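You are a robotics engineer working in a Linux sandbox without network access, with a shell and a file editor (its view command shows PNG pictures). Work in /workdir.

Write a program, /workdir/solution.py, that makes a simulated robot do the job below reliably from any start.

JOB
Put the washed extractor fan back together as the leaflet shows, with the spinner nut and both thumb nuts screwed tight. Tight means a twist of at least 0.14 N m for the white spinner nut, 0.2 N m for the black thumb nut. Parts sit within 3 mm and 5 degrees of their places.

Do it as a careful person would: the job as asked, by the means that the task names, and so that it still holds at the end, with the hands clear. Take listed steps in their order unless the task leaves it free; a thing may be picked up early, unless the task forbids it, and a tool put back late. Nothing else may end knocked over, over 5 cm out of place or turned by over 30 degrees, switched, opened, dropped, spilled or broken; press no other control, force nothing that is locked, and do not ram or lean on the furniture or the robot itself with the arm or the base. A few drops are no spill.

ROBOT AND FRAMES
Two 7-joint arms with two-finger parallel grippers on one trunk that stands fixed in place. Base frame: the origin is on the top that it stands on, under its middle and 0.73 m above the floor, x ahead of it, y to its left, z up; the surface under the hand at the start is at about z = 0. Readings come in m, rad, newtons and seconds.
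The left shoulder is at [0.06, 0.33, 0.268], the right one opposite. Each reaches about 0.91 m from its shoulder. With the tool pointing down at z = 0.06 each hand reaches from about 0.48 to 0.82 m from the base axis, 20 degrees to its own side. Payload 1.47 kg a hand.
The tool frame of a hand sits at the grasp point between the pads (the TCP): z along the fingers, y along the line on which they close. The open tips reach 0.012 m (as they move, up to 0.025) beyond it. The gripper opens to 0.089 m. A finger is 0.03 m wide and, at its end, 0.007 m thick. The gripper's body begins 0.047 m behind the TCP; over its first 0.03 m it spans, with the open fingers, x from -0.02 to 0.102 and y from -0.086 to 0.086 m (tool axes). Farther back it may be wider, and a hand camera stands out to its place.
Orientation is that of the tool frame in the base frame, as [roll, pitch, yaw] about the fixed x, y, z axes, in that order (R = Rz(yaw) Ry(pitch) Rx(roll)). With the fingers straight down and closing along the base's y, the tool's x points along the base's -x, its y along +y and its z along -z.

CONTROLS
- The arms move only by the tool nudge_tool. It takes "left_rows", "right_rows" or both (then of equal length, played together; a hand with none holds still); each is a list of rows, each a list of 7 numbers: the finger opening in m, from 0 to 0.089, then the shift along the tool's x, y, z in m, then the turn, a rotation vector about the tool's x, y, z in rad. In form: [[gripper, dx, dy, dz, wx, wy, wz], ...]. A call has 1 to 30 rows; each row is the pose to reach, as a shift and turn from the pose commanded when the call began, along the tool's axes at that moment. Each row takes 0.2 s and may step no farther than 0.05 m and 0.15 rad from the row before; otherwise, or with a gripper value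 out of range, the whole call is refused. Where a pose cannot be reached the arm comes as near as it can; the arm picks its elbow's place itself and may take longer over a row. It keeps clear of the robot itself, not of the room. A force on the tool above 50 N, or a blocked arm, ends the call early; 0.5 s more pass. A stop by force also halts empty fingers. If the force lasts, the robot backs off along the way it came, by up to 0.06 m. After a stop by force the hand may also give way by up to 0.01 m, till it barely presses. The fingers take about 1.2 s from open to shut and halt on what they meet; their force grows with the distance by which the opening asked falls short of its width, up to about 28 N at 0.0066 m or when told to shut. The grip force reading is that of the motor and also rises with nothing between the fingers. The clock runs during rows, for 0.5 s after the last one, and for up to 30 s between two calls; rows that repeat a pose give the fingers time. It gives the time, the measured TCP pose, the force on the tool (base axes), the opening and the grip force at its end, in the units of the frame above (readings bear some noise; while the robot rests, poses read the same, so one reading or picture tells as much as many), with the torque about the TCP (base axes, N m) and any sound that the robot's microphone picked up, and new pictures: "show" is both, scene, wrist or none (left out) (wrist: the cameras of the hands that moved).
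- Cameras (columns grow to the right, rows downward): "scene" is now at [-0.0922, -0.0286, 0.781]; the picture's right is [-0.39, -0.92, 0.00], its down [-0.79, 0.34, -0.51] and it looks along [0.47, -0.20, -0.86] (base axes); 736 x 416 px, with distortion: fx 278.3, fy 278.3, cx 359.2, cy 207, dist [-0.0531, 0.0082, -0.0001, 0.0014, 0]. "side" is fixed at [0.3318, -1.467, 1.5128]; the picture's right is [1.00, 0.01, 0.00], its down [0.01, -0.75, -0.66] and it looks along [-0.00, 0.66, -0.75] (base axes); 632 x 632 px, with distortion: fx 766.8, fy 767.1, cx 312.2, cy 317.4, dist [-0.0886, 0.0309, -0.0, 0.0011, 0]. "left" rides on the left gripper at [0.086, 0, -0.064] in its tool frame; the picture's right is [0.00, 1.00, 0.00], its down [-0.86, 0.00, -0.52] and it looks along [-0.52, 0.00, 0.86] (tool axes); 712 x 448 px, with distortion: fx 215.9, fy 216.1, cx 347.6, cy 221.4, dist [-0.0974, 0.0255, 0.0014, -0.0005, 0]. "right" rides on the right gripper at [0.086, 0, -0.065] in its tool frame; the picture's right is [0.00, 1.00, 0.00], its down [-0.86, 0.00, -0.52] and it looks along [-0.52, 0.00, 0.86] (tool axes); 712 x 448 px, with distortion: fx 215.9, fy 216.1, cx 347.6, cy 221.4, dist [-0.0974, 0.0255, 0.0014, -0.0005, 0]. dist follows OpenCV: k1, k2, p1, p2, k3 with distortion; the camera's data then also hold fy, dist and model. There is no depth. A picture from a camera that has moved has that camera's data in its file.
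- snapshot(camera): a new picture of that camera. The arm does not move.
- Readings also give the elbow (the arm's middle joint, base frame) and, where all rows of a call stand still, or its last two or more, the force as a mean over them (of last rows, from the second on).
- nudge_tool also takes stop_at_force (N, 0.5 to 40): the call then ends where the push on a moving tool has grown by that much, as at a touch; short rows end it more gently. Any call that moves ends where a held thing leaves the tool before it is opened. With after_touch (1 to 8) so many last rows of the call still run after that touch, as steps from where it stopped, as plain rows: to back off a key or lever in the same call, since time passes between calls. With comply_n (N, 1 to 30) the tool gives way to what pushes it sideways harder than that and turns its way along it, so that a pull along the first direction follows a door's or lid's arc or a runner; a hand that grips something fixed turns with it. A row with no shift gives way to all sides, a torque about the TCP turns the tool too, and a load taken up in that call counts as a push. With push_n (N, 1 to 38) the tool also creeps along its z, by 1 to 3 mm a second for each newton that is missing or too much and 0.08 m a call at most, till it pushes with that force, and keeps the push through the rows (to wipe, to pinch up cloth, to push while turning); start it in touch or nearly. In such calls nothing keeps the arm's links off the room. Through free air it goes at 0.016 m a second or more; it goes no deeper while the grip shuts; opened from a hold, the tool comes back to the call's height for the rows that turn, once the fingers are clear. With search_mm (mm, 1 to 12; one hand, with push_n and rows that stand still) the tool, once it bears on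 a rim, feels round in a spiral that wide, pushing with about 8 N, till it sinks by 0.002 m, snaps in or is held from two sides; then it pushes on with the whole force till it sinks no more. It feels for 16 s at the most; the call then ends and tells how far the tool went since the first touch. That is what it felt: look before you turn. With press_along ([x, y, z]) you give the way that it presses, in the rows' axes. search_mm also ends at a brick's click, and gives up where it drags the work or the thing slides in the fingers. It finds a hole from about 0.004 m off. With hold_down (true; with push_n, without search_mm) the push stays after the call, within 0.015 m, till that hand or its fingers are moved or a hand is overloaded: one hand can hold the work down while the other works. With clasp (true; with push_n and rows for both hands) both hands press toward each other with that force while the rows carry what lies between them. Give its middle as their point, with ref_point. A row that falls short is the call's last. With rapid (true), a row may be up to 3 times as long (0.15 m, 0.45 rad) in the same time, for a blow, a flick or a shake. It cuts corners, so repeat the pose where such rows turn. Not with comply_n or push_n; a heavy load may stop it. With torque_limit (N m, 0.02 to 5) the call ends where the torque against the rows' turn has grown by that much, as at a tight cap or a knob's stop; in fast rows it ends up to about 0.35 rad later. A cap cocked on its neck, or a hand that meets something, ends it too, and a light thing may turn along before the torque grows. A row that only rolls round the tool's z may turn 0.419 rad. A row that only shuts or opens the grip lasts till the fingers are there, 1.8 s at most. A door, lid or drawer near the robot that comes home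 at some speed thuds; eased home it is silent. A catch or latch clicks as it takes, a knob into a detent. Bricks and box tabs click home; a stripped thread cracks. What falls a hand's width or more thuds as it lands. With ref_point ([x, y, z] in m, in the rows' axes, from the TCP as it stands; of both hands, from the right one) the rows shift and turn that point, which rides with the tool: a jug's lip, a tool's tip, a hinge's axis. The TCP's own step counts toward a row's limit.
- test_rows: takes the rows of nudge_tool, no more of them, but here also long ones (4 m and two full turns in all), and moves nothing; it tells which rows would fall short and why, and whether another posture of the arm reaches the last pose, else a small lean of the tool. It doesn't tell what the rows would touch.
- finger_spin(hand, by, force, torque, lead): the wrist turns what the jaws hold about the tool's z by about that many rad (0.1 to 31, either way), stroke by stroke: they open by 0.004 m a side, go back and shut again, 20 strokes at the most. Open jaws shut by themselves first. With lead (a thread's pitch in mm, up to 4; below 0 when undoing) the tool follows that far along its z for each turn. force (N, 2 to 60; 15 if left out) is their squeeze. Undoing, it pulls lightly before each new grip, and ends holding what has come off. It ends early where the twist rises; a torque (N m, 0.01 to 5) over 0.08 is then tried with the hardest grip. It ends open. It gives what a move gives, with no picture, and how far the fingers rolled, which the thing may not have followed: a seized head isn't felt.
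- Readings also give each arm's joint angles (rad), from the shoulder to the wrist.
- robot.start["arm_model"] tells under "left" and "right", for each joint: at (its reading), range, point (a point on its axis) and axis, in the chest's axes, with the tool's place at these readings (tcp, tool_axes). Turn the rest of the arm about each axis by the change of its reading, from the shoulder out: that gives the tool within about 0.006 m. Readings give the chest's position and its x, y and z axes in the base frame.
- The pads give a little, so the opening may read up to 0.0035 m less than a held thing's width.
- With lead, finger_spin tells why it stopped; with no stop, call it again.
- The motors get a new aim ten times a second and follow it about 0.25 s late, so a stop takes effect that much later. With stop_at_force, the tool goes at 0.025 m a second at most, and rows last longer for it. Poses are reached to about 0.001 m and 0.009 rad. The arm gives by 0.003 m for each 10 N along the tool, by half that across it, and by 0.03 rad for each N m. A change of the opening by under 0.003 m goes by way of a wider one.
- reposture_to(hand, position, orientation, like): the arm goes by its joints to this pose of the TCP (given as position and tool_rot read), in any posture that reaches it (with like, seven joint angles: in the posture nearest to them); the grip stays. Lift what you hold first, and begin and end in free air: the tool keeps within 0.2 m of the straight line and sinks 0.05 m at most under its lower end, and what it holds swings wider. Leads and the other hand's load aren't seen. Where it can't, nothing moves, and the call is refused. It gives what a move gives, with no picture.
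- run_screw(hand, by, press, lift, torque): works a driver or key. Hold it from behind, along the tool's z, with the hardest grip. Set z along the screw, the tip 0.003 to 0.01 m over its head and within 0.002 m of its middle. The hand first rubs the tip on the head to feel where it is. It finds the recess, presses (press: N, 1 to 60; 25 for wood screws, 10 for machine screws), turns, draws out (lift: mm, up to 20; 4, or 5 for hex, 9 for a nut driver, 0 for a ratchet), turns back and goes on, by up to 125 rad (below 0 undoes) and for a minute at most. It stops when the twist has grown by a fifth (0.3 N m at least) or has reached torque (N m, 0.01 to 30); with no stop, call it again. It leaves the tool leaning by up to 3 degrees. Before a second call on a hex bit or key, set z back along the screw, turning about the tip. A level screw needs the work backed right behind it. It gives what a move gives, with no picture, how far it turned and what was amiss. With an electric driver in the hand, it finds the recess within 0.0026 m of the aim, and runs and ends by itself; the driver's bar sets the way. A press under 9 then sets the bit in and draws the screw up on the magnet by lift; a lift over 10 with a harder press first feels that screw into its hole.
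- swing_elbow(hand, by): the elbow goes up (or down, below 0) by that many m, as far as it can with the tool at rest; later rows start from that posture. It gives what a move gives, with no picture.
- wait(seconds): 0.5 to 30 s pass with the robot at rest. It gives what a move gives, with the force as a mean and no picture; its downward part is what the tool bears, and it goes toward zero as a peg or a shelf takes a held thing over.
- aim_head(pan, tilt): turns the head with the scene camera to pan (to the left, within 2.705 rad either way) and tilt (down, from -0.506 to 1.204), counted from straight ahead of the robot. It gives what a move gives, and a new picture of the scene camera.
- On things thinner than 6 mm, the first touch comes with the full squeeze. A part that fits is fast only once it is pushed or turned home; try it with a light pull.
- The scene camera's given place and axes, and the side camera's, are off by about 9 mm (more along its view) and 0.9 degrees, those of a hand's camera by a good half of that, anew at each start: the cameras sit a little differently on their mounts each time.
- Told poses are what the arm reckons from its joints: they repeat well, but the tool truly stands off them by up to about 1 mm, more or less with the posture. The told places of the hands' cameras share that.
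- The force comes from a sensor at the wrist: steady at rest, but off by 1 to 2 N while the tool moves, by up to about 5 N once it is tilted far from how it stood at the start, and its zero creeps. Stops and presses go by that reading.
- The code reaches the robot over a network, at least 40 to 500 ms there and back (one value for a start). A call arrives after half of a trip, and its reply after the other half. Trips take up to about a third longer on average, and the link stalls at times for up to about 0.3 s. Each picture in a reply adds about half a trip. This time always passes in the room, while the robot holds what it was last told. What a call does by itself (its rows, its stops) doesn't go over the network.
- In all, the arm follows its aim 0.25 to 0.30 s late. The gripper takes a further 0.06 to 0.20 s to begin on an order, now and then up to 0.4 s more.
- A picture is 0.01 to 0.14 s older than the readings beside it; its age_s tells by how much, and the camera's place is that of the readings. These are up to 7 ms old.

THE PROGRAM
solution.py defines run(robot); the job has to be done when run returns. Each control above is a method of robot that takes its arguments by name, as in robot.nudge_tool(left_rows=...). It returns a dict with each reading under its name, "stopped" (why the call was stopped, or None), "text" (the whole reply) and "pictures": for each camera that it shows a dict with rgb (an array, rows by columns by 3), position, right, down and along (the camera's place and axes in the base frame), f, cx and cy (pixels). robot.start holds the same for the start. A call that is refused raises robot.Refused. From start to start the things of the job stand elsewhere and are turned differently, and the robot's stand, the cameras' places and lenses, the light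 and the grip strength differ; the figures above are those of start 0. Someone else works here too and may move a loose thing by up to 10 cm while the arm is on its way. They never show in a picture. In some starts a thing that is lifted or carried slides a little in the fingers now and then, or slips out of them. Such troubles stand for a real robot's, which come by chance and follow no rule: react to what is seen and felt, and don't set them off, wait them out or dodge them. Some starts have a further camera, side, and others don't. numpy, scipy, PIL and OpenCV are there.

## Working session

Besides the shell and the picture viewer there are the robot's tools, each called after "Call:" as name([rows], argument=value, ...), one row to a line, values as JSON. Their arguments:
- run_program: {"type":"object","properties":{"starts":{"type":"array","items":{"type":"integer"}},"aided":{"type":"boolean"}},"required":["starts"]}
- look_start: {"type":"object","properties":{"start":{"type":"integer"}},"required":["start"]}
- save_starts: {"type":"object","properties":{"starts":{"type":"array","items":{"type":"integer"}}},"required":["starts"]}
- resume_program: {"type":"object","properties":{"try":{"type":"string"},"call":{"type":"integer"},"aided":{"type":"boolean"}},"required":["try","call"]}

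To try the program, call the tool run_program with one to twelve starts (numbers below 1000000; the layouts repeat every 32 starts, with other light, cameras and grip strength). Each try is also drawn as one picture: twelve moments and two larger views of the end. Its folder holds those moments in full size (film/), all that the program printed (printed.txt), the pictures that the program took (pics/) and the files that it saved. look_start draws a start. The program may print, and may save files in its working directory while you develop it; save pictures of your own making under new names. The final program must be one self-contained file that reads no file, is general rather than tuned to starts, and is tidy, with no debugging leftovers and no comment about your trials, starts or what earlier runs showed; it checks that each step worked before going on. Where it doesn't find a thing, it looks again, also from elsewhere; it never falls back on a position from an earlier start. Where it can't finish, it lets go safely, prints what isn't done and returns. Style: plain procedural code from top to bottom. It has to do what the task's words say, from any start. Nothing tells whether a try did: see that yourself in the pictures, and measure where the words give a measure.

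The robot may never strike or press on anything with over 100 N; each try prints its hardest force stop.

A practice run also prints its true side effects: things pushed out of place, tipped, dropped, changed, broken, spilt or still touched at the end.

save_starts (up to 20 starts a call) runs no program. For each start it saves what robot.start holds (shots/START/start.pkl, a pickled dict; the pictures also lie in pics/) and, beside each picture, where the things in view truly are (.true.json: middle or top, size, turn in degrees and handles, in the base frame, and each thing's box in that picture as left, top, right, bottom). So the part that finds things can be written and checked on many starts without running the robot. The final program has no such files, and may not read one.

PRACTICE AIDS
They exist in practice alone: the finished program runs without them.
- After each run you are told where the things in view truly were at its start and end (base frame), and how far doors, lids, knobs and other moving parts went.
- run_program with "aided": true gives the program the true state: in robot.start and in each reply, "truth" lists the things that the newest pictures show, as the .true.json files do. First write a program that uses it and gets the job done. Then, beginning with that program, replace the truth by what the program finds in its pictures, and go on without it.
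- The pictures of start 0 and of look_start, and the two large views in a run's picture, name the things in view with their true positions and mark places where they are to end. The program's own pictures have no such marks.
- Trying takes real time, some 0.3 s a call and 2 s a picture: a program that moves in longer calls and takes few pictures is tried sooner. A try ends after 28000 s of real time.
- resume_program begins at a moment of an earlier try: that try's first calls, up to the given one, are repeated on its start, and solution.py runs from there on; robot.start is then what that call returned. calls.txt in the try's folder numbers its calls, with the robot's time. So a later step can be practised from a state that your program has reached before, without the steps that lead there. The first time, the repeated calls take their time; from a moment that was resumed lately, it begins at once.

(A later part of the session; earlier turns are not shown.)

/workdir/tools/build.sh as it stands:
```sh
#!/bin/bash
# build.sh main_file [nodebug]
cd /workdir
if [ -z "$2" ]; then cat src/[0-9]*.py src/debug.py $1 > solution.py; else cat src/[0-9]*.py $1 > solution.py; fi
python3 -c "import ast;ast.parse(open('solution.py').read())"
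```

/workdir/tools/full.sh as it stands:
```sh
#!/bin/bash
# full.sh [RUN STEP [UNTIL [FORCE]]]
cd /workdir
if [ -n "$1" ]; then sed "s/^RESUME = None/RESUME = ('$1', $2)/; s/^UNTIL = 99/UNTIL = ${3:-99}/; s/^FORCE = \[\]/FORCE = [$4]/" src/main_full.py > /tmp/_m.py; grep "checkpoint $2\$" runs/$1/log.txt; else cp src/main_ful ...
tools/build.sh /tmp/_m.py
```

```bash
cd /workdir && wc -l src/*.py && cat src/60_fit.py src/main_full.py
```

```text
  321 src/10_shapes.py
  214 src/20_vision.py
  174 src/30_motion.py
  195 src/40_find.py
  297 src/50_grasp.py
  304 src/60_fit.py
   73 src/debug.py
   42 src/dev1.py
   15 src/dev2.py
   97 src/dev3.py
   29 src/devlib.py
   37 src/main_collect.py
   51 src/main_full.py
   23 src/main_picks.py
   29 src/main_probe.py
 1901 total


# ------------------------------------------------------------------- fitting

def track(view, part=None, pose=None):
    """Fits the fan, as far as a part does not hide it, to a view; tells whether it is where it was."""
    outline = FAN.outline
    if part:
        outline = outline[~hidden_by(part, pose, camera_of(view)[:3, 3], apply(FAN.pose, outline[:, :3]))]
    seen, share = refine([view], outline, FAN.pose)
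    dbg("  track", mm(seen), round(share, 2), len(outline), "truth", tr("frame"))
    there = share > (0.25 if apart(seen, FAN.pose) < 0.002 else 0.4)
    if there:
        FAN.pose = seen
    return there


def seek_fan(robot, part, held, seat):
    """Looks for the fan from high up, where it has been moved."""
    hand = part.hand
    for x, y in ((0.0, -0.12), (-0.05, 0.0), (0.05, -0.2)):
        go(robot, hand, upright(*FAN.pose[:2, 3] + [x, y], 0.24, yaw_of(seat)) @ np.linalg.inv(held))
        view = look(robot, hand)
        yaws = yaw_of(FAN.pose) + np.arange(-0.6, 0.6, 0.03)
        old, FAN.pose = FAN.pose, search([view], FAN.outline[::2], FAN.pose[:2, 3], 0.13, 0.0, yaws)[0][1]
        if track(view, part, view["tool"] @ held):
            return
        FAN.pose = old
    raise Trouble("the fan is not to be found")


def slat_in_hand(view, held):
    """How a slat lies in the fingers, by its sides and, if that is in doubt, by where its cream colour ends."""
    arm, view = ARM[view["hand"]], {**view, "gap": 0.012}   # its far part shows between the fingers
    pose = refine([view], SLAT_SIDES, view["tool"] @ held, (0, 0.003, 0, 0, 0, 0), (6, 3))[0]
    pose = refine([view], SLAT_SIDES, pose, (0, 0.003, 0, 0, 0, 0.003), (3, 2))[0]
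    steps = np.zeros(1)   # DEV
    if not arm["measured"] or arm["gauged"] > 1:
        xs = np.arange(0.070, 0.106, 0.00025)
        colours = sample(view["image"], project(view, apply(pose, grid(xs, [-0.001, 0, 0.001], [TAB_TOP])))[None])
        colours = colours.reshape(3, -1, 3).mean(0)
        steps = np.convolve(colours @ CREAM / (colours.mean(1) + 300), np.repeat([-1, 1], 8), "valid") / 8
        steps[maximum_filter1d(steps, 17) > 0.125] = 0   # so great a step is the edge of something blue behind it
        if steps.max() > 0.025:
            pose = pose @ shift(xs[steps.argmax() + 8] - 0.0885)
    dbg("  in hand", mm6(np.linalg.inv(view["tool"] @ held) @ pose), 0, "step", round(steps.max(), 3), "nominal", mm(view["tool"] @ held), "truth", tr("slat", pose))
    return np.linalg.inv(view["tool"]) @ pose


def in_hand(view, part, held):
    """How the part really lies in the fingers."""
    if part.name == "slat":
        return slat_in_hand(view, held)
    pivot = np.linalg.inv(held) @ shift(z=TIP - 0.005)
    least = find_edges(view, part.gripped, view["tool"] @ held, 2)["seen"]
    swings = [(0, 0)]
    if part.play[4]:
        swings += [(roll, pitch) for roll in {0, 4 * part.play[3]} for pitch in np.arange(-0.15, 0.16, 0.05)]
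    fits = []
    for roll, pitch in swings:
        for x in np.arange(-0.012, 0.0121, 0.003):
            start = view["tool"] @ held @ pivot @ shift(x) @ turn(roll, pitch) @ np.linalg.inv(pivot)
            pose, share = refine([view], part.gripped, start, part.play, (6, 3, 1.5, 1.5), pivot, least)
            slid = as_step(np.linalg.inv(view["tool"] @ held @ pivot) @ pose @ pivot)
            fits.append((share - 6 * np.linalg.norm(slid[:3]) - 0.8 * abs(slid[4]), share, slid))
        merit, share, slid = max(fits, key=lambda fit: fit[0])
        if merit > 0.7 and np.linalg.norm(slid[:3]) < 0.003 and abs(slid[4]) < 0.03:
            break
    dbg("  in hand", mm6(from_step(slid)), round(share, 2), "nominal", mm(view["tool"] @ held), "truth", tr(part.name, view["tool"] @ held), "gap", gap_of(part.hand))
    if part.turns > 2 and abs(slid[0]) < 0.004:   # the fingers hide too much of a round part to trust a small slide
        slid[0] *= 0.3
    return held @ pivot @ from_step(slid) @ np.linalg.inv(pivot) if share > 0.45 else held


def bring_over(robot, part, seat):
    """Carries a part to above its seat and has a look at both."""
    arm = ARM[part.hand]
    aside = shift(y=-np.copysign(1, seat[1, 3]) * part.aside, z=part.entry + 0.018 + abs(part.aside) / 3)
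    for _ in range(3):
        go(robot, part.hand, FAN.pose @ aside @ seat @ np.linalg.inv(arm["held"]))
        expect_held(part)
        view = look(robot, part.hand)
        arm["held"] = in_hand(view, part, arm["held"])
        if track(view, part, view["tool"] @ arm["held"]):
            return
        seek_fan(robot, part, arm["held"], seat)
    raise Trouble("the fan does not stay put")


def settle(robot, hand, tool, points):
    """Works the tool to a pose as closely as the joints allow, judged at the given points of it."""
    play(robot, hand, line(ARM[hand]["aim"], tool, 0.015))
    for _ in range(2):
        if np.linalg.norm((apply(tool, points) - apply(tool_of(hand), points))[:, :2], axis=1).max() < 0.0008:
            break
        play(robot, hand, [ARM[hand]["aim"] @ from_step(0.6 * as_step(np.linalg.inv(tool_of(hand)) @ tool))])


def lower_into(robot, part, seat):
    """Lowers a part, feeling for the way where it catches; tells whether it came near enough to its seat."""
    hand, held = part.hand, ARM[part.hand]["held"]
    home = part.thread + 0.002

    def above():
        return (tool_of(hand) @ held)[2, 3] - seat[2, 3]

    def descend(force):
        feel_to(robot, hand, shift(z=-above() - 0.002) @ ARM[hand]["aim"], force)
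        dbg("  lowered", round(above() * 1000, 1), status(hand))
        expect_held(part)

    def press(rows, **options):
        down = [float(v) for v in -ARM[hand]["aim"][2, :3]]
        play(robot, hand, [ARM[hand]["aim"]] * rows, press_along=down, **options)
        dbg("  searched" if "search_mm" in options else "  pushed", round(above() * 1000, 1), status(hand))
        expect_held(part)

    settle(robot, hand, shift(z=part.entry + 0.008) @ seat @ np.linalg.inv(held),
           apply(held, np.outer([1, -1], part.end)))
    descend(3.0)
    spirals, lowest, highest = (2.0, 3.5), -np.inf, max(home, 0.004)
    if part.name == "slat":   # it may be home already, if it has slid down; a wide spiral would drag it off its slots
        spirals, lowest, highest = (2.0,) if ARM[hand]["gauged"] else (), -0.0045, 0.0025
    for spiral in (*spirals, None):
        before = np.inf
        while home < above() < before - 0.0015:
            before = above()
            press(6, push_n=4)
            if home + 0.006 < above() < before - 0.0015:
                descend(5.0)
        if above() <= highest:
            return above() > lowest
        if spiral:
            press(3, push_n=6, search_mm=spiral)
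    return False


def start_thread(robot, part, seat):
    """Gives a nut its first turn and tries it with a light pull; gives the TCP's place for spinning it."""
    hand, held = part.hand, ARM[part.hand]["held"]
    axis = shift(*(seat[:2, 3] + (tool_of(hand) @ held)[:2, 3]) / 2)
    play(robot, hand, [axis @ turn(z=-0.125 * k) @ np.linalg.inv(axis) @ ARM[hand]["aim"] for k in range(1, 17)],
         push_n=3)
    dbg("  turned", mm(tool_of(hand) @ held), status(hand))
    caught = feel_to(robot, hand, shift(z=0.004) @ ARM[hand]["aim"], 2.5)
    dbg("  pulled", mm(tool_of(hand) @ held), status(hand))
    if not caught or (tool_of(hand) @ held)[2, 3] < seat[2, 3] + 0.0015:   # upside down, a thumb nut slides right home
        raise Trouble(f"the {part.name} has not caught its thread")
    return np.r_[axis[:2, 3], seat[2, 3] + part.spin_at + TIP]


def wind_back(robot, part, place, heading):
    """Lets go of a nut and rolls back toward a heading, with the fingers too close for the bar's grips to meet them."""
    hand = part.hand
    grip(robot, hand, part.width + 0.0065)
    way = twist_of(hand, ARM[hand]["aim"]) - twist_of(hand, upright(*place, heading))
    roll(robot, hand, np.clip(way, -STROKE, STROKE))
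    settle(robot, hand, pointing_down(*place, yaw_of(ARM[hand]["aim"])), np.zeros((1, 3)))


def screw_down(robot, part, place):
    """Runs a started nut down with a light grip and tightens it till the twist has twice risen to the torque.

    Tells how far it was run down.
    """
    hand = part.hand
    turned, snug, tight = 0.0, False, 0
    if NOSPIN and part.name == "thumb nut": return 99   # DEV
    for _ in range(40):
        if snug:
            wind_back(robot, part, place, yaw_of(FAN.pose) + 0.5)
            LAST.update(robot.finger_spin(hand=hand, by=1.0, force=15, torque=part.torque, lead=0.01))
            ARM[hand].update(aim=tool_of(hand), gap=gap_of(hand))
            dbg("  spun", status(hand), went())
            snug = "rose to the torque" in str(LAST["stopped"])
            tight = tight + 1 if snug else 0
            if tight == 2:
                return turned
        else:
            wind_back(robot, part, place, bearing(hand, place)[0] + STROKE / 2)
            dbg("  back", status(hand))
            grip(robot, hand, part.width - 0.0035)
            dbg("  grip", status(hand))
            before = twist_of(hand, tool_of(hand))
            stop = roll(robot, hand, min(before + STROKE / 2, STROKE), torque_limit=0.07)
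            turned += before - twist_of(hand, tool_of(hand))
            dbg("  stroke", round(turned, 2), status(hand), went()[:150])
            snug = stop is not None or turned > 42
    raise Stuck(f"the {part.name} does not come tight")


def heights_over_seat(view, part, place):
    """How high over its seat a view shows a part (a slat at both ends), and how clearly."""
    leeway, points = (0.0005, 0.0003, 0.01, 0.03, 0.03, 0.003), np.zeros((1, 3))
    if part.name == "slat":
        leeway, points = (0, 0, 0.01, 0, 0.1, 0), np.outer([1, -1], part.end)
    elif part.turns > 2:
        leeway = (0, 0, 0.01, 0, 0, 0)
    least = find_edges(view, part.outline, place, 2)["seen"]
    fits = [refine([view], part.outline, shift(z=z) @ place, leeway, least=least) for z in (0.0, 0.007, 0.014)]
    pose, share = max(fits, key=lambda fit: fit[1] - 20 * abs(fit[0][2, 3] - place[2, 3]))
    dbg("  check", np.round((apply(pose, points)[:, 2] - place[2, 3]) * 1000, 1), [(round((p[2, 3] - place[2, 3]) * 1000, 1), round(s, 2)) for p, s in fits], "truth", tr(part.name, pose))
    return (apply(pose, points)[:, 2] - place[2, 3]) * (share > 0.4), share


def check_seat(robot, part, seat):
    """Draws the hand back from a part that it has let go, and tells how high over its seat that lies."""
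    hand = part.hand
    over = lifted(ARM[hand]["aim"], max(tool_of(hand)[2, 3] + 0.04, 0.13))
    looks = []
    for aside in (-0.06, 0.06) if part.name == "slat" else (0.0,):
        go(robot, hand, shift(x=aside) @ over, height=over[2, 3])
        view = look(robot, hand)
        there = part.name == "panel" or track(view, part, FAN.pose @ seat)
        looks.append(heights_over_seat(view, part, FAN.pose @ seat))
    heights, shares = zip(*looks)
    if part.name == "slat" and there and max(shares) < 0.3:
        raise Stuck("a slat has left its slots")
    return max(heights, key=max)


def note_fitted(part, seat):
    """Adds a part to the fan's bulk and, if it lies on top, to the outline by which the fan is tracked."""
    if part.name == "oil trap":
        FAN.pocket_top = seat[2, 3] + part.size[2]
    if seat[2, 3] >= RIM_TOP:
        covered = hidden_by(part, seat, apply(seat, [0, 0, 9.0]), FAN.outline[:, :3] * [1, 1, 0])
        added = placed(part.outline[::2 if part.name == "slat" else 1], *seat[:3, 3], yaw_of(seat))
        FAN.outline, FAN.top = np.vstack([FAN.outline[~covered], added]), 0.118


def gauge_slat(robot, hand):
    """Rests the held slat on the panel's margin to feel how far it has slid out of the fingers."""
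    held = ARM[hand]["held"]
    margin = FAN.pose @ upright(0.1, 0, RIM_TOP + PLATE_TOP, -np.pi / 2)
    go(robot, hand, shift(z=0.025) @ margin @ np.linalg.inv(held))
    feel_to(robot, hand, shift(z=-0.008) @ margin @ np.linalg.inv(held), 3.0)
    pose = tool_of(hand) @ held
    ARM[hand]["held"] = np.linalg.inv(tool_of(hand)) @ shift(z=margin[2, 3] - pose[2, 3]) @ pose
    ARM[hand]["gauged"] += 1
    dbg("  gauged", round((margin[2, 3] - pose[2, 3]) * 1000, 1), status(hand))


def fit(robot, part, seat, troubles, may_retake):
    """Fits the held part and lets go; one that then shows too high is taken again. Tells whether it is in place."""
    bring_over(robot, part, seat)
    place = FAN.pose @ seat
    stray = 0.0006 * bool(part.thread and troubles)   # a nut that has missed its thread is aimed a little differently
    lowered = lower_into(robot, part, shift(*stray * direction(2.4 * troubles)) @ place)
    if part.thread:
        turned = screw_down(robot, part, start_thread(robot, part, place))
        if check_seat(robot, part, seat).max() > 0.003 and turned < 20:
            raise Stuck(f"the {part.name} has jammed above its seat")
        return True
    if not lowered:
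        raise Trouble(f"the {part.name} does not go into its place")
    grip(robot, part.hand, part.release)
    heights = check_seat(robot, part, seat)
    if FORCE and FORCE[0] == "retake " + part.name: heights = np.array([0.0041, -0.0041]); FORCE.pop(0)   # DEV
    if heights.max() < 0.004:
        return True
    if not may_retake:
        print(f"In doubt: the {part.name} felt home, but looks {heights.max() * 1000:.0f} mm high")
        return True
    place = shift(z=heights.mean()) @ FAN.pose @ seat
    hold = hold_of(part, *part.holds[0])
    go(robot, part.hand, backed_off(part, place @ hold, HOVER), part.opening)
    take(robot, part, place, hold)
    return False


def install(robot, name, seat):
    """Fetches a part and fits it at a seat that is given in the frame's axes."""
    _tag[0] = name   # DEV
    troubles = failures = retakes = 0
    for _ in range(40):
        part = held_part()
        try:
            dbg("INSTALL", name, troubles, part and part.hand)
            if part is None:
                failures = 0
                fetch(robot, PARTS[name])
                if FORCE and FORCE[0][0] == "drop" and FORCE[0][1] == name: force_drop(robot, *FORCE.pop(0)[2:])   # DEV
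            elif failures > 1 and (part.fallen or name != "slat") or badly_held(part):
                set_down(robot, part.hand)
            elif part.fallen:
                pass_to_left(robot, part)
            elif failures and name == "slat":
                failures = 0
                gauge_slat(robot, part.hand)
            elif fit(robot, part, seat, troubles, retakes < 2):
                HINTS[name].pop()
                return note_fitted(part, seat)
            else:
                retakes += 1
        except Trouble as trouble:
            print(f"{trouble}; trying again")
            dbg("TROUBLE", trouble, status(PARTS[name].hand))
            if "slipped" in str(trouble): dbg("  then", look(robot, PARTS[name].hand) and "", tr(name))   # DEV
            troubles += 1
            failures += 1
            if troubles == 16:
                break
    raise Stuck(f"the {name} is not in place")


# ------------------------------------------------------------------- the job

STEPS = (   # the parts in the order of the leaflet, each with its seat in the frame's axes
    [("collar", upright(0, 0, MOTOR_TOP)),
     ("propeller", upright(0, 0, COLLAR_TOP)),
     ("spinner nut", upright(0, 0, HUB_TOP, NUT_HEADING)),
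     ("oil trap", upright(POCKET_X, 0, POCKET_FLOOR, np.pi / 2)),
     ("panel", upright(0, 0, RIM_TOP))]
    + [("slat", upright(slot * SLOT_PITCH, 0, RIM_TOP + PLATE_TOP, -np.pi / 2)) for slot in range(3, -4, -1)]
    + [("clamp bar", upright(0, y, RIM_TOP + RAIL_TOP)) for y in (-STUD_Y, STUD_Y)]
    + [("thumb nut", upright(0, y, RIM_TOP + RAIL_TOP + BAR_TOP, NUT_HEADING)) for y in (-STUD_Y, STUD_Y)])


def stand_down(robot, hand):
    """Puts back what a hand still holds and takes the hand out of the way."""
    try:
        if holding(hand):
            set_down(robot, hand)
        park(robot, hand)
    except (Trouble, robot.Refused) as trouble:
        print(f"The {hand} hand is not clear: {trouble}")


RESUME = None   # DEV
UNTIL = 99   # DEV
NOSPIN = False   # DEV
FORCE = []   # DEV
DEV_SKIP = True   # DEV
CK = [1, 2, 3, 4, 6, 7, 8, 9, 10, 11, 12, 13, 15, 16, 18, 19]   # DEV
def run(robot):
    robot = _Proxy(robot)   # DEV
    LAST.update(robot.start)
    for hand in HANDS:
        ARM[hand].update(aim=tool_of(hand), gap=WIDE_OPEN)
    if RESUME: restore(robot, f'{RESUME[0]}/ck_{RESUME[1]}')   # DEV
    for done, (name, seat) in enumerate(STEPS):
        if RESUME and CK[done] < RESUME[1] or CK[done] > UNTIL: continue   # DEV
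        checkpoint(str(CK[done]))   # DEV
        try:
            install(robot, name, seat)
        except (Stuck, robot.Refused) as reason:
            if DEV_SKIP and isinstance(reason, Stuck) and name != "panel" and not held_part(): print("SKIPPED", reason); dbg("SKIPPED", reason); continue   # DEV
            print(f"Stopped: {reason}. Not fitted: {', '.join(name for name, _ in STEPS[done:])}.")
            break
    else:
        print("The fan is put together and its three nuts are tight.")
    checkpoint("20")   # DEV
    for hand in sorted(HANDS, key=holding, reverse=True):
        stand_down(robot, hand)
```

```bash
cd /workdir && cat src/50_grasp.py
```

```text
# ------------------------------------------------------------------ grasping

FAILED = []   # tool poses at which a grasp went wrong


def finger_points(gap):
    reach = gap / 2 + np.array([0.0, 0.004, 0.008])
    return grid(np.linspace(-0.015, 0.015, 7), np.r_[reach, -reach], TIP - np.array([0.0, 0.005, 0.010, 0.015]))


def body_points(gap):
    """Points on the hand's hull behind the finger tips."""
    return np.vstack([
        grid([-0.015, 0.015], [gap / 2 + extra, -gap / 2 - extra], [z])
        for extra, z in ((0.013, 0.017), (0.013, -0.008), (0.03, -0.02), (0.045, -0.04), (0.045, -0.06))]
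        + [grid([-0.022, 0.022], np.linspace(-0.05, 0.05, 5), [-0.047, -0.075]),
           grid([-0.04, 0.04], [-0.03, 0, 0.03], [-0.08])])


CAMERA_POINTS = grid([0.07, 0.085, 0.102], np.linspace(-0.045, 0.045, 5), [-0.054])


def clearance(points):
    """How far points stay from the fan, the tray's rim and rack, the head's pole and the arms' feet."""
    boxes = [(FAN.pose, (0, 0), (RIM_OUTER, RIM_OUTER), 0, RIM_TOP),
             (FAN.pose, (POCKET_X, 0), (0.018, 0.045), POCKET_BOTTOM, FAN.pocket_top),
             (np.eye(4), (-0.02, 0), (0.097, 0.027), 0, 0.105), (np.eye(4), (-0.03, 0), (0.055, 0.025), 0, 0.5)]
    if FAN.top > RIM_TOP:
        boxes.append((FAN.pose, (0, 0), (0.114, 0.116), 0, FAN.top))
    room = np.inf
    for side, foot in zip((1, -1), ARM_FOOT.values()):
        boxes += [(FAN.pose, (0, side * STUD_Y), (0.012, 0.012), 0, STUD_TOP),
                  (TRAY.pose, (side * (TRAY_HALF[0] - 0.003), 0), (0.003, TRAY_HALF[1]), 0, TRAY_TOP),
                  (TRAY.pose, (0, side * (TRAY_HALF[1] - 0.003)), (TRAY_HALF[0], 0.003), 0, TRAY_TOP),
                  (TRAY.pose, (-0.040, -0.079 + side * 0.081), (0.082, 0.005), 0, 0.012),
                  (shift(*foot), (-0.07, 0), (0.03, 0.03), 0, 0.04)]
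        outside = np.c_[np.linalg.norm(points[:, :2] - foot, axis=1) - FLANGE_RADIUS, points[:, 2] - FLANGE_TOP]
        room = min(room, np.linalg.norm(np.maximum(outside, 0), axis=1).min())
    poses, middles, halves, bottoms, tops = (np.array(column) for column in zip(*boxes))
    local = (points - poses[:, None, :3, 3]) @ poses[:, :3, :3]
    level = np.maximum(abs(local[..., :2] - middles[:, None]) - halves[:, None], 0)
    upward = np.maximum(np.maximum(local[..., 2] - tops[:, None], bottoms[:, None] - local[..., 2]), 0)
    return min(room, np.sqrt((level ** 2).sum(2) + upward ** 2).min())


def column_room(hand, points):
    """How far points stay outside the space that an arm keeps free around its own column."""
    offsets = points - [ARM_FOOT[hand][0] + 0.017, ARM_FOOT[hand][1], 0.051]
    return np.linalg.norm(np.minimum(offsets, [np.inf, np.inf, 0]), axis=1).min() - 0.066


def clutter_map(view, middle, z, own=0.0):
    """A function that tells how busy the picture is at given places; bare table or tray gives zero."""
    step, half = 0.002, 0.2
    colours, seen, places = plan_view(view, middle, half, z, step)
    shades = cv2.GaussianBlur(np.log(np.maximum(colours, 0) + 25), (0, 0), 0.7)
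    busy = np.clip((np.hypot(*np.gradient(shades, axis=(0, 1))).max(2) - 0.035) / 0.1, 0, 1)
    busy[~seen] = 0.3
    busy[np.linalg.norm(places[..., :2] - middle, axis=2) < own] = 0
    busy = cv2.GaussianBlur(cv2.dilate(busy, np.ones((3, 3))), (0, 0), 1.0)

    def at(points):
        cells = np.clip(np.round((points[:, :2] - middle + half) / step).astype(int), 0, len(busy) - 1)
        return busy[cells[:, 0], cells[:, 1]]
    return at


def hold_of(part, slide=0.0, lean=0.0):
    """The tool's pose in the part's axes; leaning, the fingers grip with their lower corner."""
    x, y, z = part.tips
    corner = 0.015 * np.sin(lean)
    tips = shift(x + slide - corner, y, max(z, min(z, part.ledge + 0.002) + abs(corner)))
    return tips @ turn(y=lean) @ DOWN @ shift(z=-TIP)


def elbow_room(hand, tool):
    """How much nearer the wrist could come to the shoulder before the elbow is folded up."""
    x, y, z = apply(np.linalg.inv(tool), [*ARM_FOOT[hand], SHOULDER_HEIGHT])
    return np.hypot(max(np.hypot(x, y) - 0.076, 0), z + 0.247) - 0.135


def backed_off(part, tool, distance):
    """A pose on the way to or from a part: along the fingers for a round one, else straight above."""
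    return tool @ shift(z=-distance) if part.turns > 2 else shift(z=distance) @ tool


def hand_cost(part, tool, clutter):
    """How cramped the hand is at a part and on its way there; infinite where the hand or the arm has no room."""
    hand, hover = part.hand, backed_off(part, tool, HOVER)
    elbow = min(elbow_room(hand, tool), elbow_room(hand, hover))
    if abs(twist_of(hand, tool)) > 2.8 or elbow < -0.02:
        return np.inf
    fingers, camera = apply(tool, finger_points(part.opening)), apply(tool, CAMERA_POINTS)
    hull = np.vstack([apply(pose, np.vstack([body_points(part.opening), CAMERA_POINTS])) for pose in (tool, hover)])
    column = column_room(hand, np.vstack([fingers, hull]))
    if column < 0 or camera[:, 2].min() < 0.018:
        return np.inf
    room = min(clearance(fingers), clearance(hull) - 0.001, column + 0.002)
    if room < 0.0005:
        return np.inf
    failed = sum(np.exp(-np.linalg.norm(as_step(np.linalg.inv(other) @ tool) * [50, 50, 50, 3, 3, 3]))
                 for other in FAILED)
    return (clutter(fingers).mean() + 0.3 * clutter(fingers).max() + clutter(camera[camera[:, 2] < 0.042]).sum() / 15
            + failed + 0.0015 / min(room, 0.02) + 15 * max(0.012 - elbow, 0) + 30 * max(-elbow, 0)
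            + 0.02 * abs(twist_of(hand, tool) - SIDE[hand]))


def first_in_reach(robot, part, options):
    """Of (cost, pose, hold) options, the cheapest that the arm reaches."""
    options = sorted((option for option in options if option[0] < np.inf), key=lambda option: option[0])
    for _, pose, hold in options[:60]:
        if within_reach(robot, part.hand, backed_off(part, pose @ hold, HOVER), pose @ hold):
            dbg("  choice", round(_, 2), mm(pose), mm6(np.linalg.inv(DOWN) @ hold), [o[0] for o in options].index(_), "of", len(options))
            return pose, hold
    raise Trouble("no hold is within reach")


def plan_grasp(robot, part, pose, view):
    """The part's pose, turned to suit the hand, and the hold on it."""
    own = 0.0 if part.fallen else part.width / 2 + 0.005 if part.turns > 2 or part.upset else 0.1
    clutter = clutter_map(view, pose[:2, 3], pose[2, 3] + 0.008, own)
    ways = [(pose @ turn(z=2 * np.pi * k / part.turns), 0.0) for k in range(part.turns)]
    options = []
    for turned, flip in ways + [(pose, np.pi)] * (part.turns == 1):
        for slide, lean in part.holds:
            hold = hold_of(part, slide, lean) @ turn(z=flip)
            cost = hand_cost(part, turned @ hold, clutter)
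            odd = lean - part.holds[0][1]
            cost += 8 * abs(slide) + 0.2 * (odd != 0) + 0.3 * abs(odd) + 0.1 * (odd > 0)
            cost += 70 * max(slide * lean, 0) * (part.turns > 2 and not part.upset)   # has only the part's upper edge
            options.append((cost, turned, hold))
    return first_in_reach(robot, part, options)


def holding(hand):
    return ARM[hand]["gap"] == 0 and gap_of(hand) > 0.0012 and LAST[hand + "_grip_force"] > 8


def held_part():
    return next((ARM[hand]["part"] for hand in HANDS if holding(hand)), None)


def expect_held(part):
    if not holding(part.hand):
        raise Trouble(f"the {part.name} slipped out of the fingers")


def close_on(robot, part, pose, hold):
    """Shuts the fingers on a part and notes how it lies in them; tells whether they have it."""
    hand = part.hand
    grip(robot, hand, 0.0)
    dbg("  shut", status(hand))
    slip = as_step(np.linalg.inv(tool_of(hand)) @ pose @ hold)
    held = from_step(slip * [1, 0, 1, 0, 1, 0]) @ np.linalg.inv(hold)
    ARM[hand].update(part=part, held=held, measured=False, gauged=0)
    least = 0.003 if part.fallen else max(part.width - 0.005, 0.4 * part.width)   # a fallen slat may snap round
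    return holding(hand) and least < gap_of(hand) < part.width + 0.003


def take(robot, part, pose, hold):
    """Comes down on a part from close by, grips it and lifts it."""
    hand, tool = part.hand, pose @ hold
    play(robot, hand, line(ARM[hand]["aim"], backed_off(part, tool, 0.032)), part.opening)
    unloaded = LAST[hand + "_ft_force"][2]
    if part.release < part.opening:   # narrow the fingers once they are astride, to pass the neighbours
        feel_to(robot, hand, backed_off(part, tool, 0.011))
        grip(robot, hand, part.release)
    dip = min(pose[2, 3] - floor_under(pose[:2, 3]) + 0.003, 0.006) * part.fallen   # grips it as low as there is room
    feel_to(robot, hand, shift(z=-dip) @ tool)
    low, fault = ARM[hand]["aim"], None
    if tool_of(hand)[2, 3] - tool[2, 3] > part.slack:
        fault = "did not get down beside"
    elif not close_on(robot, part, pose, hold):
        fault = "did not close on"
    else:
        play(robot, hand, [backed_off(part, low, 0.010)])
        dbg("  load", round(unloaded - LAST[hand + "_ft_force"][2], 1))
        if unloaded - LAST[hand + "_ft_force"][2] > part.weight + 2.0:
            feel_to(robot, hand, low, 8.0)
            fault = "caught more than"
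    if fault:
        dbg("  fault", fault, status(hand), went()[:200])
        grip(robot, hand, part.release)
    hover = backed_off(part, low, HOVER)
    play(robot, hand, line(ARM[hand]["aim"], hover, 0.02) + way_up(hand, hover, TRAVEL_HEIGHT, 0.02))
    if fault:
        raise Trouble(f"the fingers {fault} the {part.name}")


def pick(robot, part, pose, view):
    """Has a close look at a part that was seen in a view, and takes it."""
    grip(robot, part.hand, part.opening)
    pose, hold = plan_grasp(robot, part, pose, view)
    FAILED.append(pose @ hold)
    go(robot, part.hand, backed_off(part, pose @ hold, HOVER))
    views = [view, look(robot, part.hand)]
    pose, share = refine(views, part.outline, pose, part.leeway, (8, 5, 3, 1.5, 1.5))
    dbg("  hover", mm(pose), round(share, 2), "truth", tr(part.name, pose))
    if share < (0.2 if part.upset else 0.3 if part.fallen else 0.4) or not -0.006 < pose[2, 3] < 0.04:
        raise Trouble(f"the {part.name} is no longer where it was")
    level = at_rest(part, pose)
    if abs(level[2, 3] - pose[2, 3]) < (0.003 if part.leeway == FREE else 0.006) and pose[2, 2] > np.cos(0.025):
        pose = refine(views, part.outline, level, np.multiply(part.leeway, (1, 1, 0, 0, 0, 1)), (2, 1.5))[0]
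    ARM[part.hand]["source"] = pose
    take(robot, part, pose, hold)
    ARM[part.hand]["measured"] = True
    FAILED.clear()
    expect_held(part)
    TAKEN.append(pose)


def badly_held(part):
    """Whether a part is held upset, a round one leaning, or a slat that was taken by its edges has snapped round."""
    if part.fallen:
        return gap_of(part.hand) < 0.012
    return part.upset or part.turns > 2 and ARM[part.hand]["held"][2, 2] > -0.998


def bare_spot(robot, part, hold):
    """A pose for a held part on a bare spot of the tray, or of the table beside it, where the hand has room."""
    hand = part.hand
    angle, _ = bearing(hand, tool_of(hand)[:3, 3])
    spans = np.outer(np.maximum(abs(part.rough[:, :2]).max(0) + 0.01, 0.036), np.linspace(-1, 1, 11))
    options = []
    for view in SURVEYS[hand]:
        middle = camera_of(view)[:2, 3]
        clutter = clutter_map(view, middle, 0.004)
        for place in middle + grid(np.arange(-0.14, 0.15, 0.02), np.arange(-0.14, 0.15, 0.02), [0])[:, :2]:
            azimuth, radius = bearing(hand, place)
            beyond_tray = (apply(np.linalg.inv(TRAY.pose), [*place, 0])[:2] * [1, -1] - TRAY_HALF > [0.07, -0.02]).any()
            if not 0.23 < radius < 0.45 or place[0] < 0.05 or beyond_tray:
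                continue
            cramped = max(0.3 - np.linalg.norm(place - FAN.pose[:2, 3]), 0) + max(0.28 - np.linalg.norm(place), 0)
            for yaw in (azimuth, azimuth + 1.2, azimuth - 1.2):
                pose = upright(*place, floor_under(place), yaw)
                around = apply(pose, grid(*spans, [0.0]))
                if clearance(around) > 0.008:
                    options.append((3 * clutter(around).mean() + 0.03 * abs(azimuth - angle) + 1.5 * cramped
                                    + hand_cost(part, pose @ hold, clutter), pose, hold))
    try:
        return first_in_reach(robot, part, options)[0]
    except Trouble:
        return ARM[hand]["source"]


def set_down(robot, hand):
    """Puts a held part back; a badly held one goes to a bare spot, where a slat or an upset part is tipped over."""
    part = ARM[hand]["part"]
    hold = turn(x=0.45 * (part.fallen and badly_held(part))) @ np.linalg.inv(ARM[hand]["held"])
    if part.upset:
        hold = hold_of(part, 0.0, np.copysign(0.55, hold[0, 0]))
    pose = bare_spot(robot, part, hold) if badly_held(part) else ARM[hand]["source"]
    go(robot, hand, shift(z=0.03) @ pose @ hold)
    feel_to(robot, hand, shift(z=0.0 if part.upset else -0.004) @ pose @ hold, 3.0)
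    dbg("  set down", mm(tool_of(hand) @ ARM[hand]["held"]), status(hand))
    grip(robot, hand, min(part.release, gap_of(hand) + 0.01))
    play(robot, hand, [ARM[hand]["aim"] @ shift(z=-0.004 * k) for k in range(1, 4)])
    rise(robot, hand)
    HINTS[part.name].append(pose)


def pass_to_left(robot, part):
    """Hands a slat that the right hand holds by its edges to the left one, which takes it by its faces."""
    held, hold = ARM["right"]["held"], hold_of(PASSED_SLAT)
    beside_fan = FAN.pose[1, 3] - np.copysign(0.21, FAN.pose[1, 3])
    go(robot, "right", shift(0.33, beside_fan, 0.18) @ turn(x=np.pi / 4) @ np.linalg.inv(held))
    expect_held(part)
    if badly_held(part):
        raise Trouble("the slat has turned over in the fingers")
    pose = tool_of("right") @ held @ turn(x=-np.pi / 2) @ shift(0, -0.002, -SLAT_TOP / 2)
    go(robot, "left", pose @ hold @ shift(z=-0.06), 0.028)
    dbg("  passing", status("left"), status("right"), look(robot, "left") and "", tr("slat", pose), mm(pose))
    if not feel_to(robot, "left", pose @ hold):
        close_on(robot, PASSED_SLAT, pose, hold)
    passed = holding("left") and gap_of("left") < 0.013   # a slat that is held askew comes straight once it is let go
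    ARM["left"]["source"] = upright(0.33, beside_fan, TRAY_FLOOR)
    leaving = "right" if passed else "left"
    grip(robot, leaving, 0.028)
    play(robot, leaving, line(ARM[leaving]["aim"], ARM[leaving]["aim"] @ shift(z=-0.08)))
    dbg("  passed", passed, status("left"), status("right"))
    park(robot, leaving)
    if not holding("left"):
        raise Trouble("the left hand did not get hold of the slat")


def fetch(robot, part):
    """Finds a loose part and picks it up, with the other hand out of the way."""
    for hand in HANDS:
        if hand != part.hand or hand not in MOUNT:
            park(robot, hand)
    if part.hand not in MOUNT:
        calibrate(robot, part.hand)
    kind, pose, view = locate(robot, part)
    HINTS[part.name].append(pose)
    pick(robot, kind, pose, view)
```

```bash
cd /workdir && cp -r src src_043 && tools/full.sh && python3 -c "import ast;ast.parse(open('solution.py').read())" && wc -l solution.py && ls runs | tail -3
```

```text
1629 solution.py
042_start2023
042_start2024
042_start2026
```

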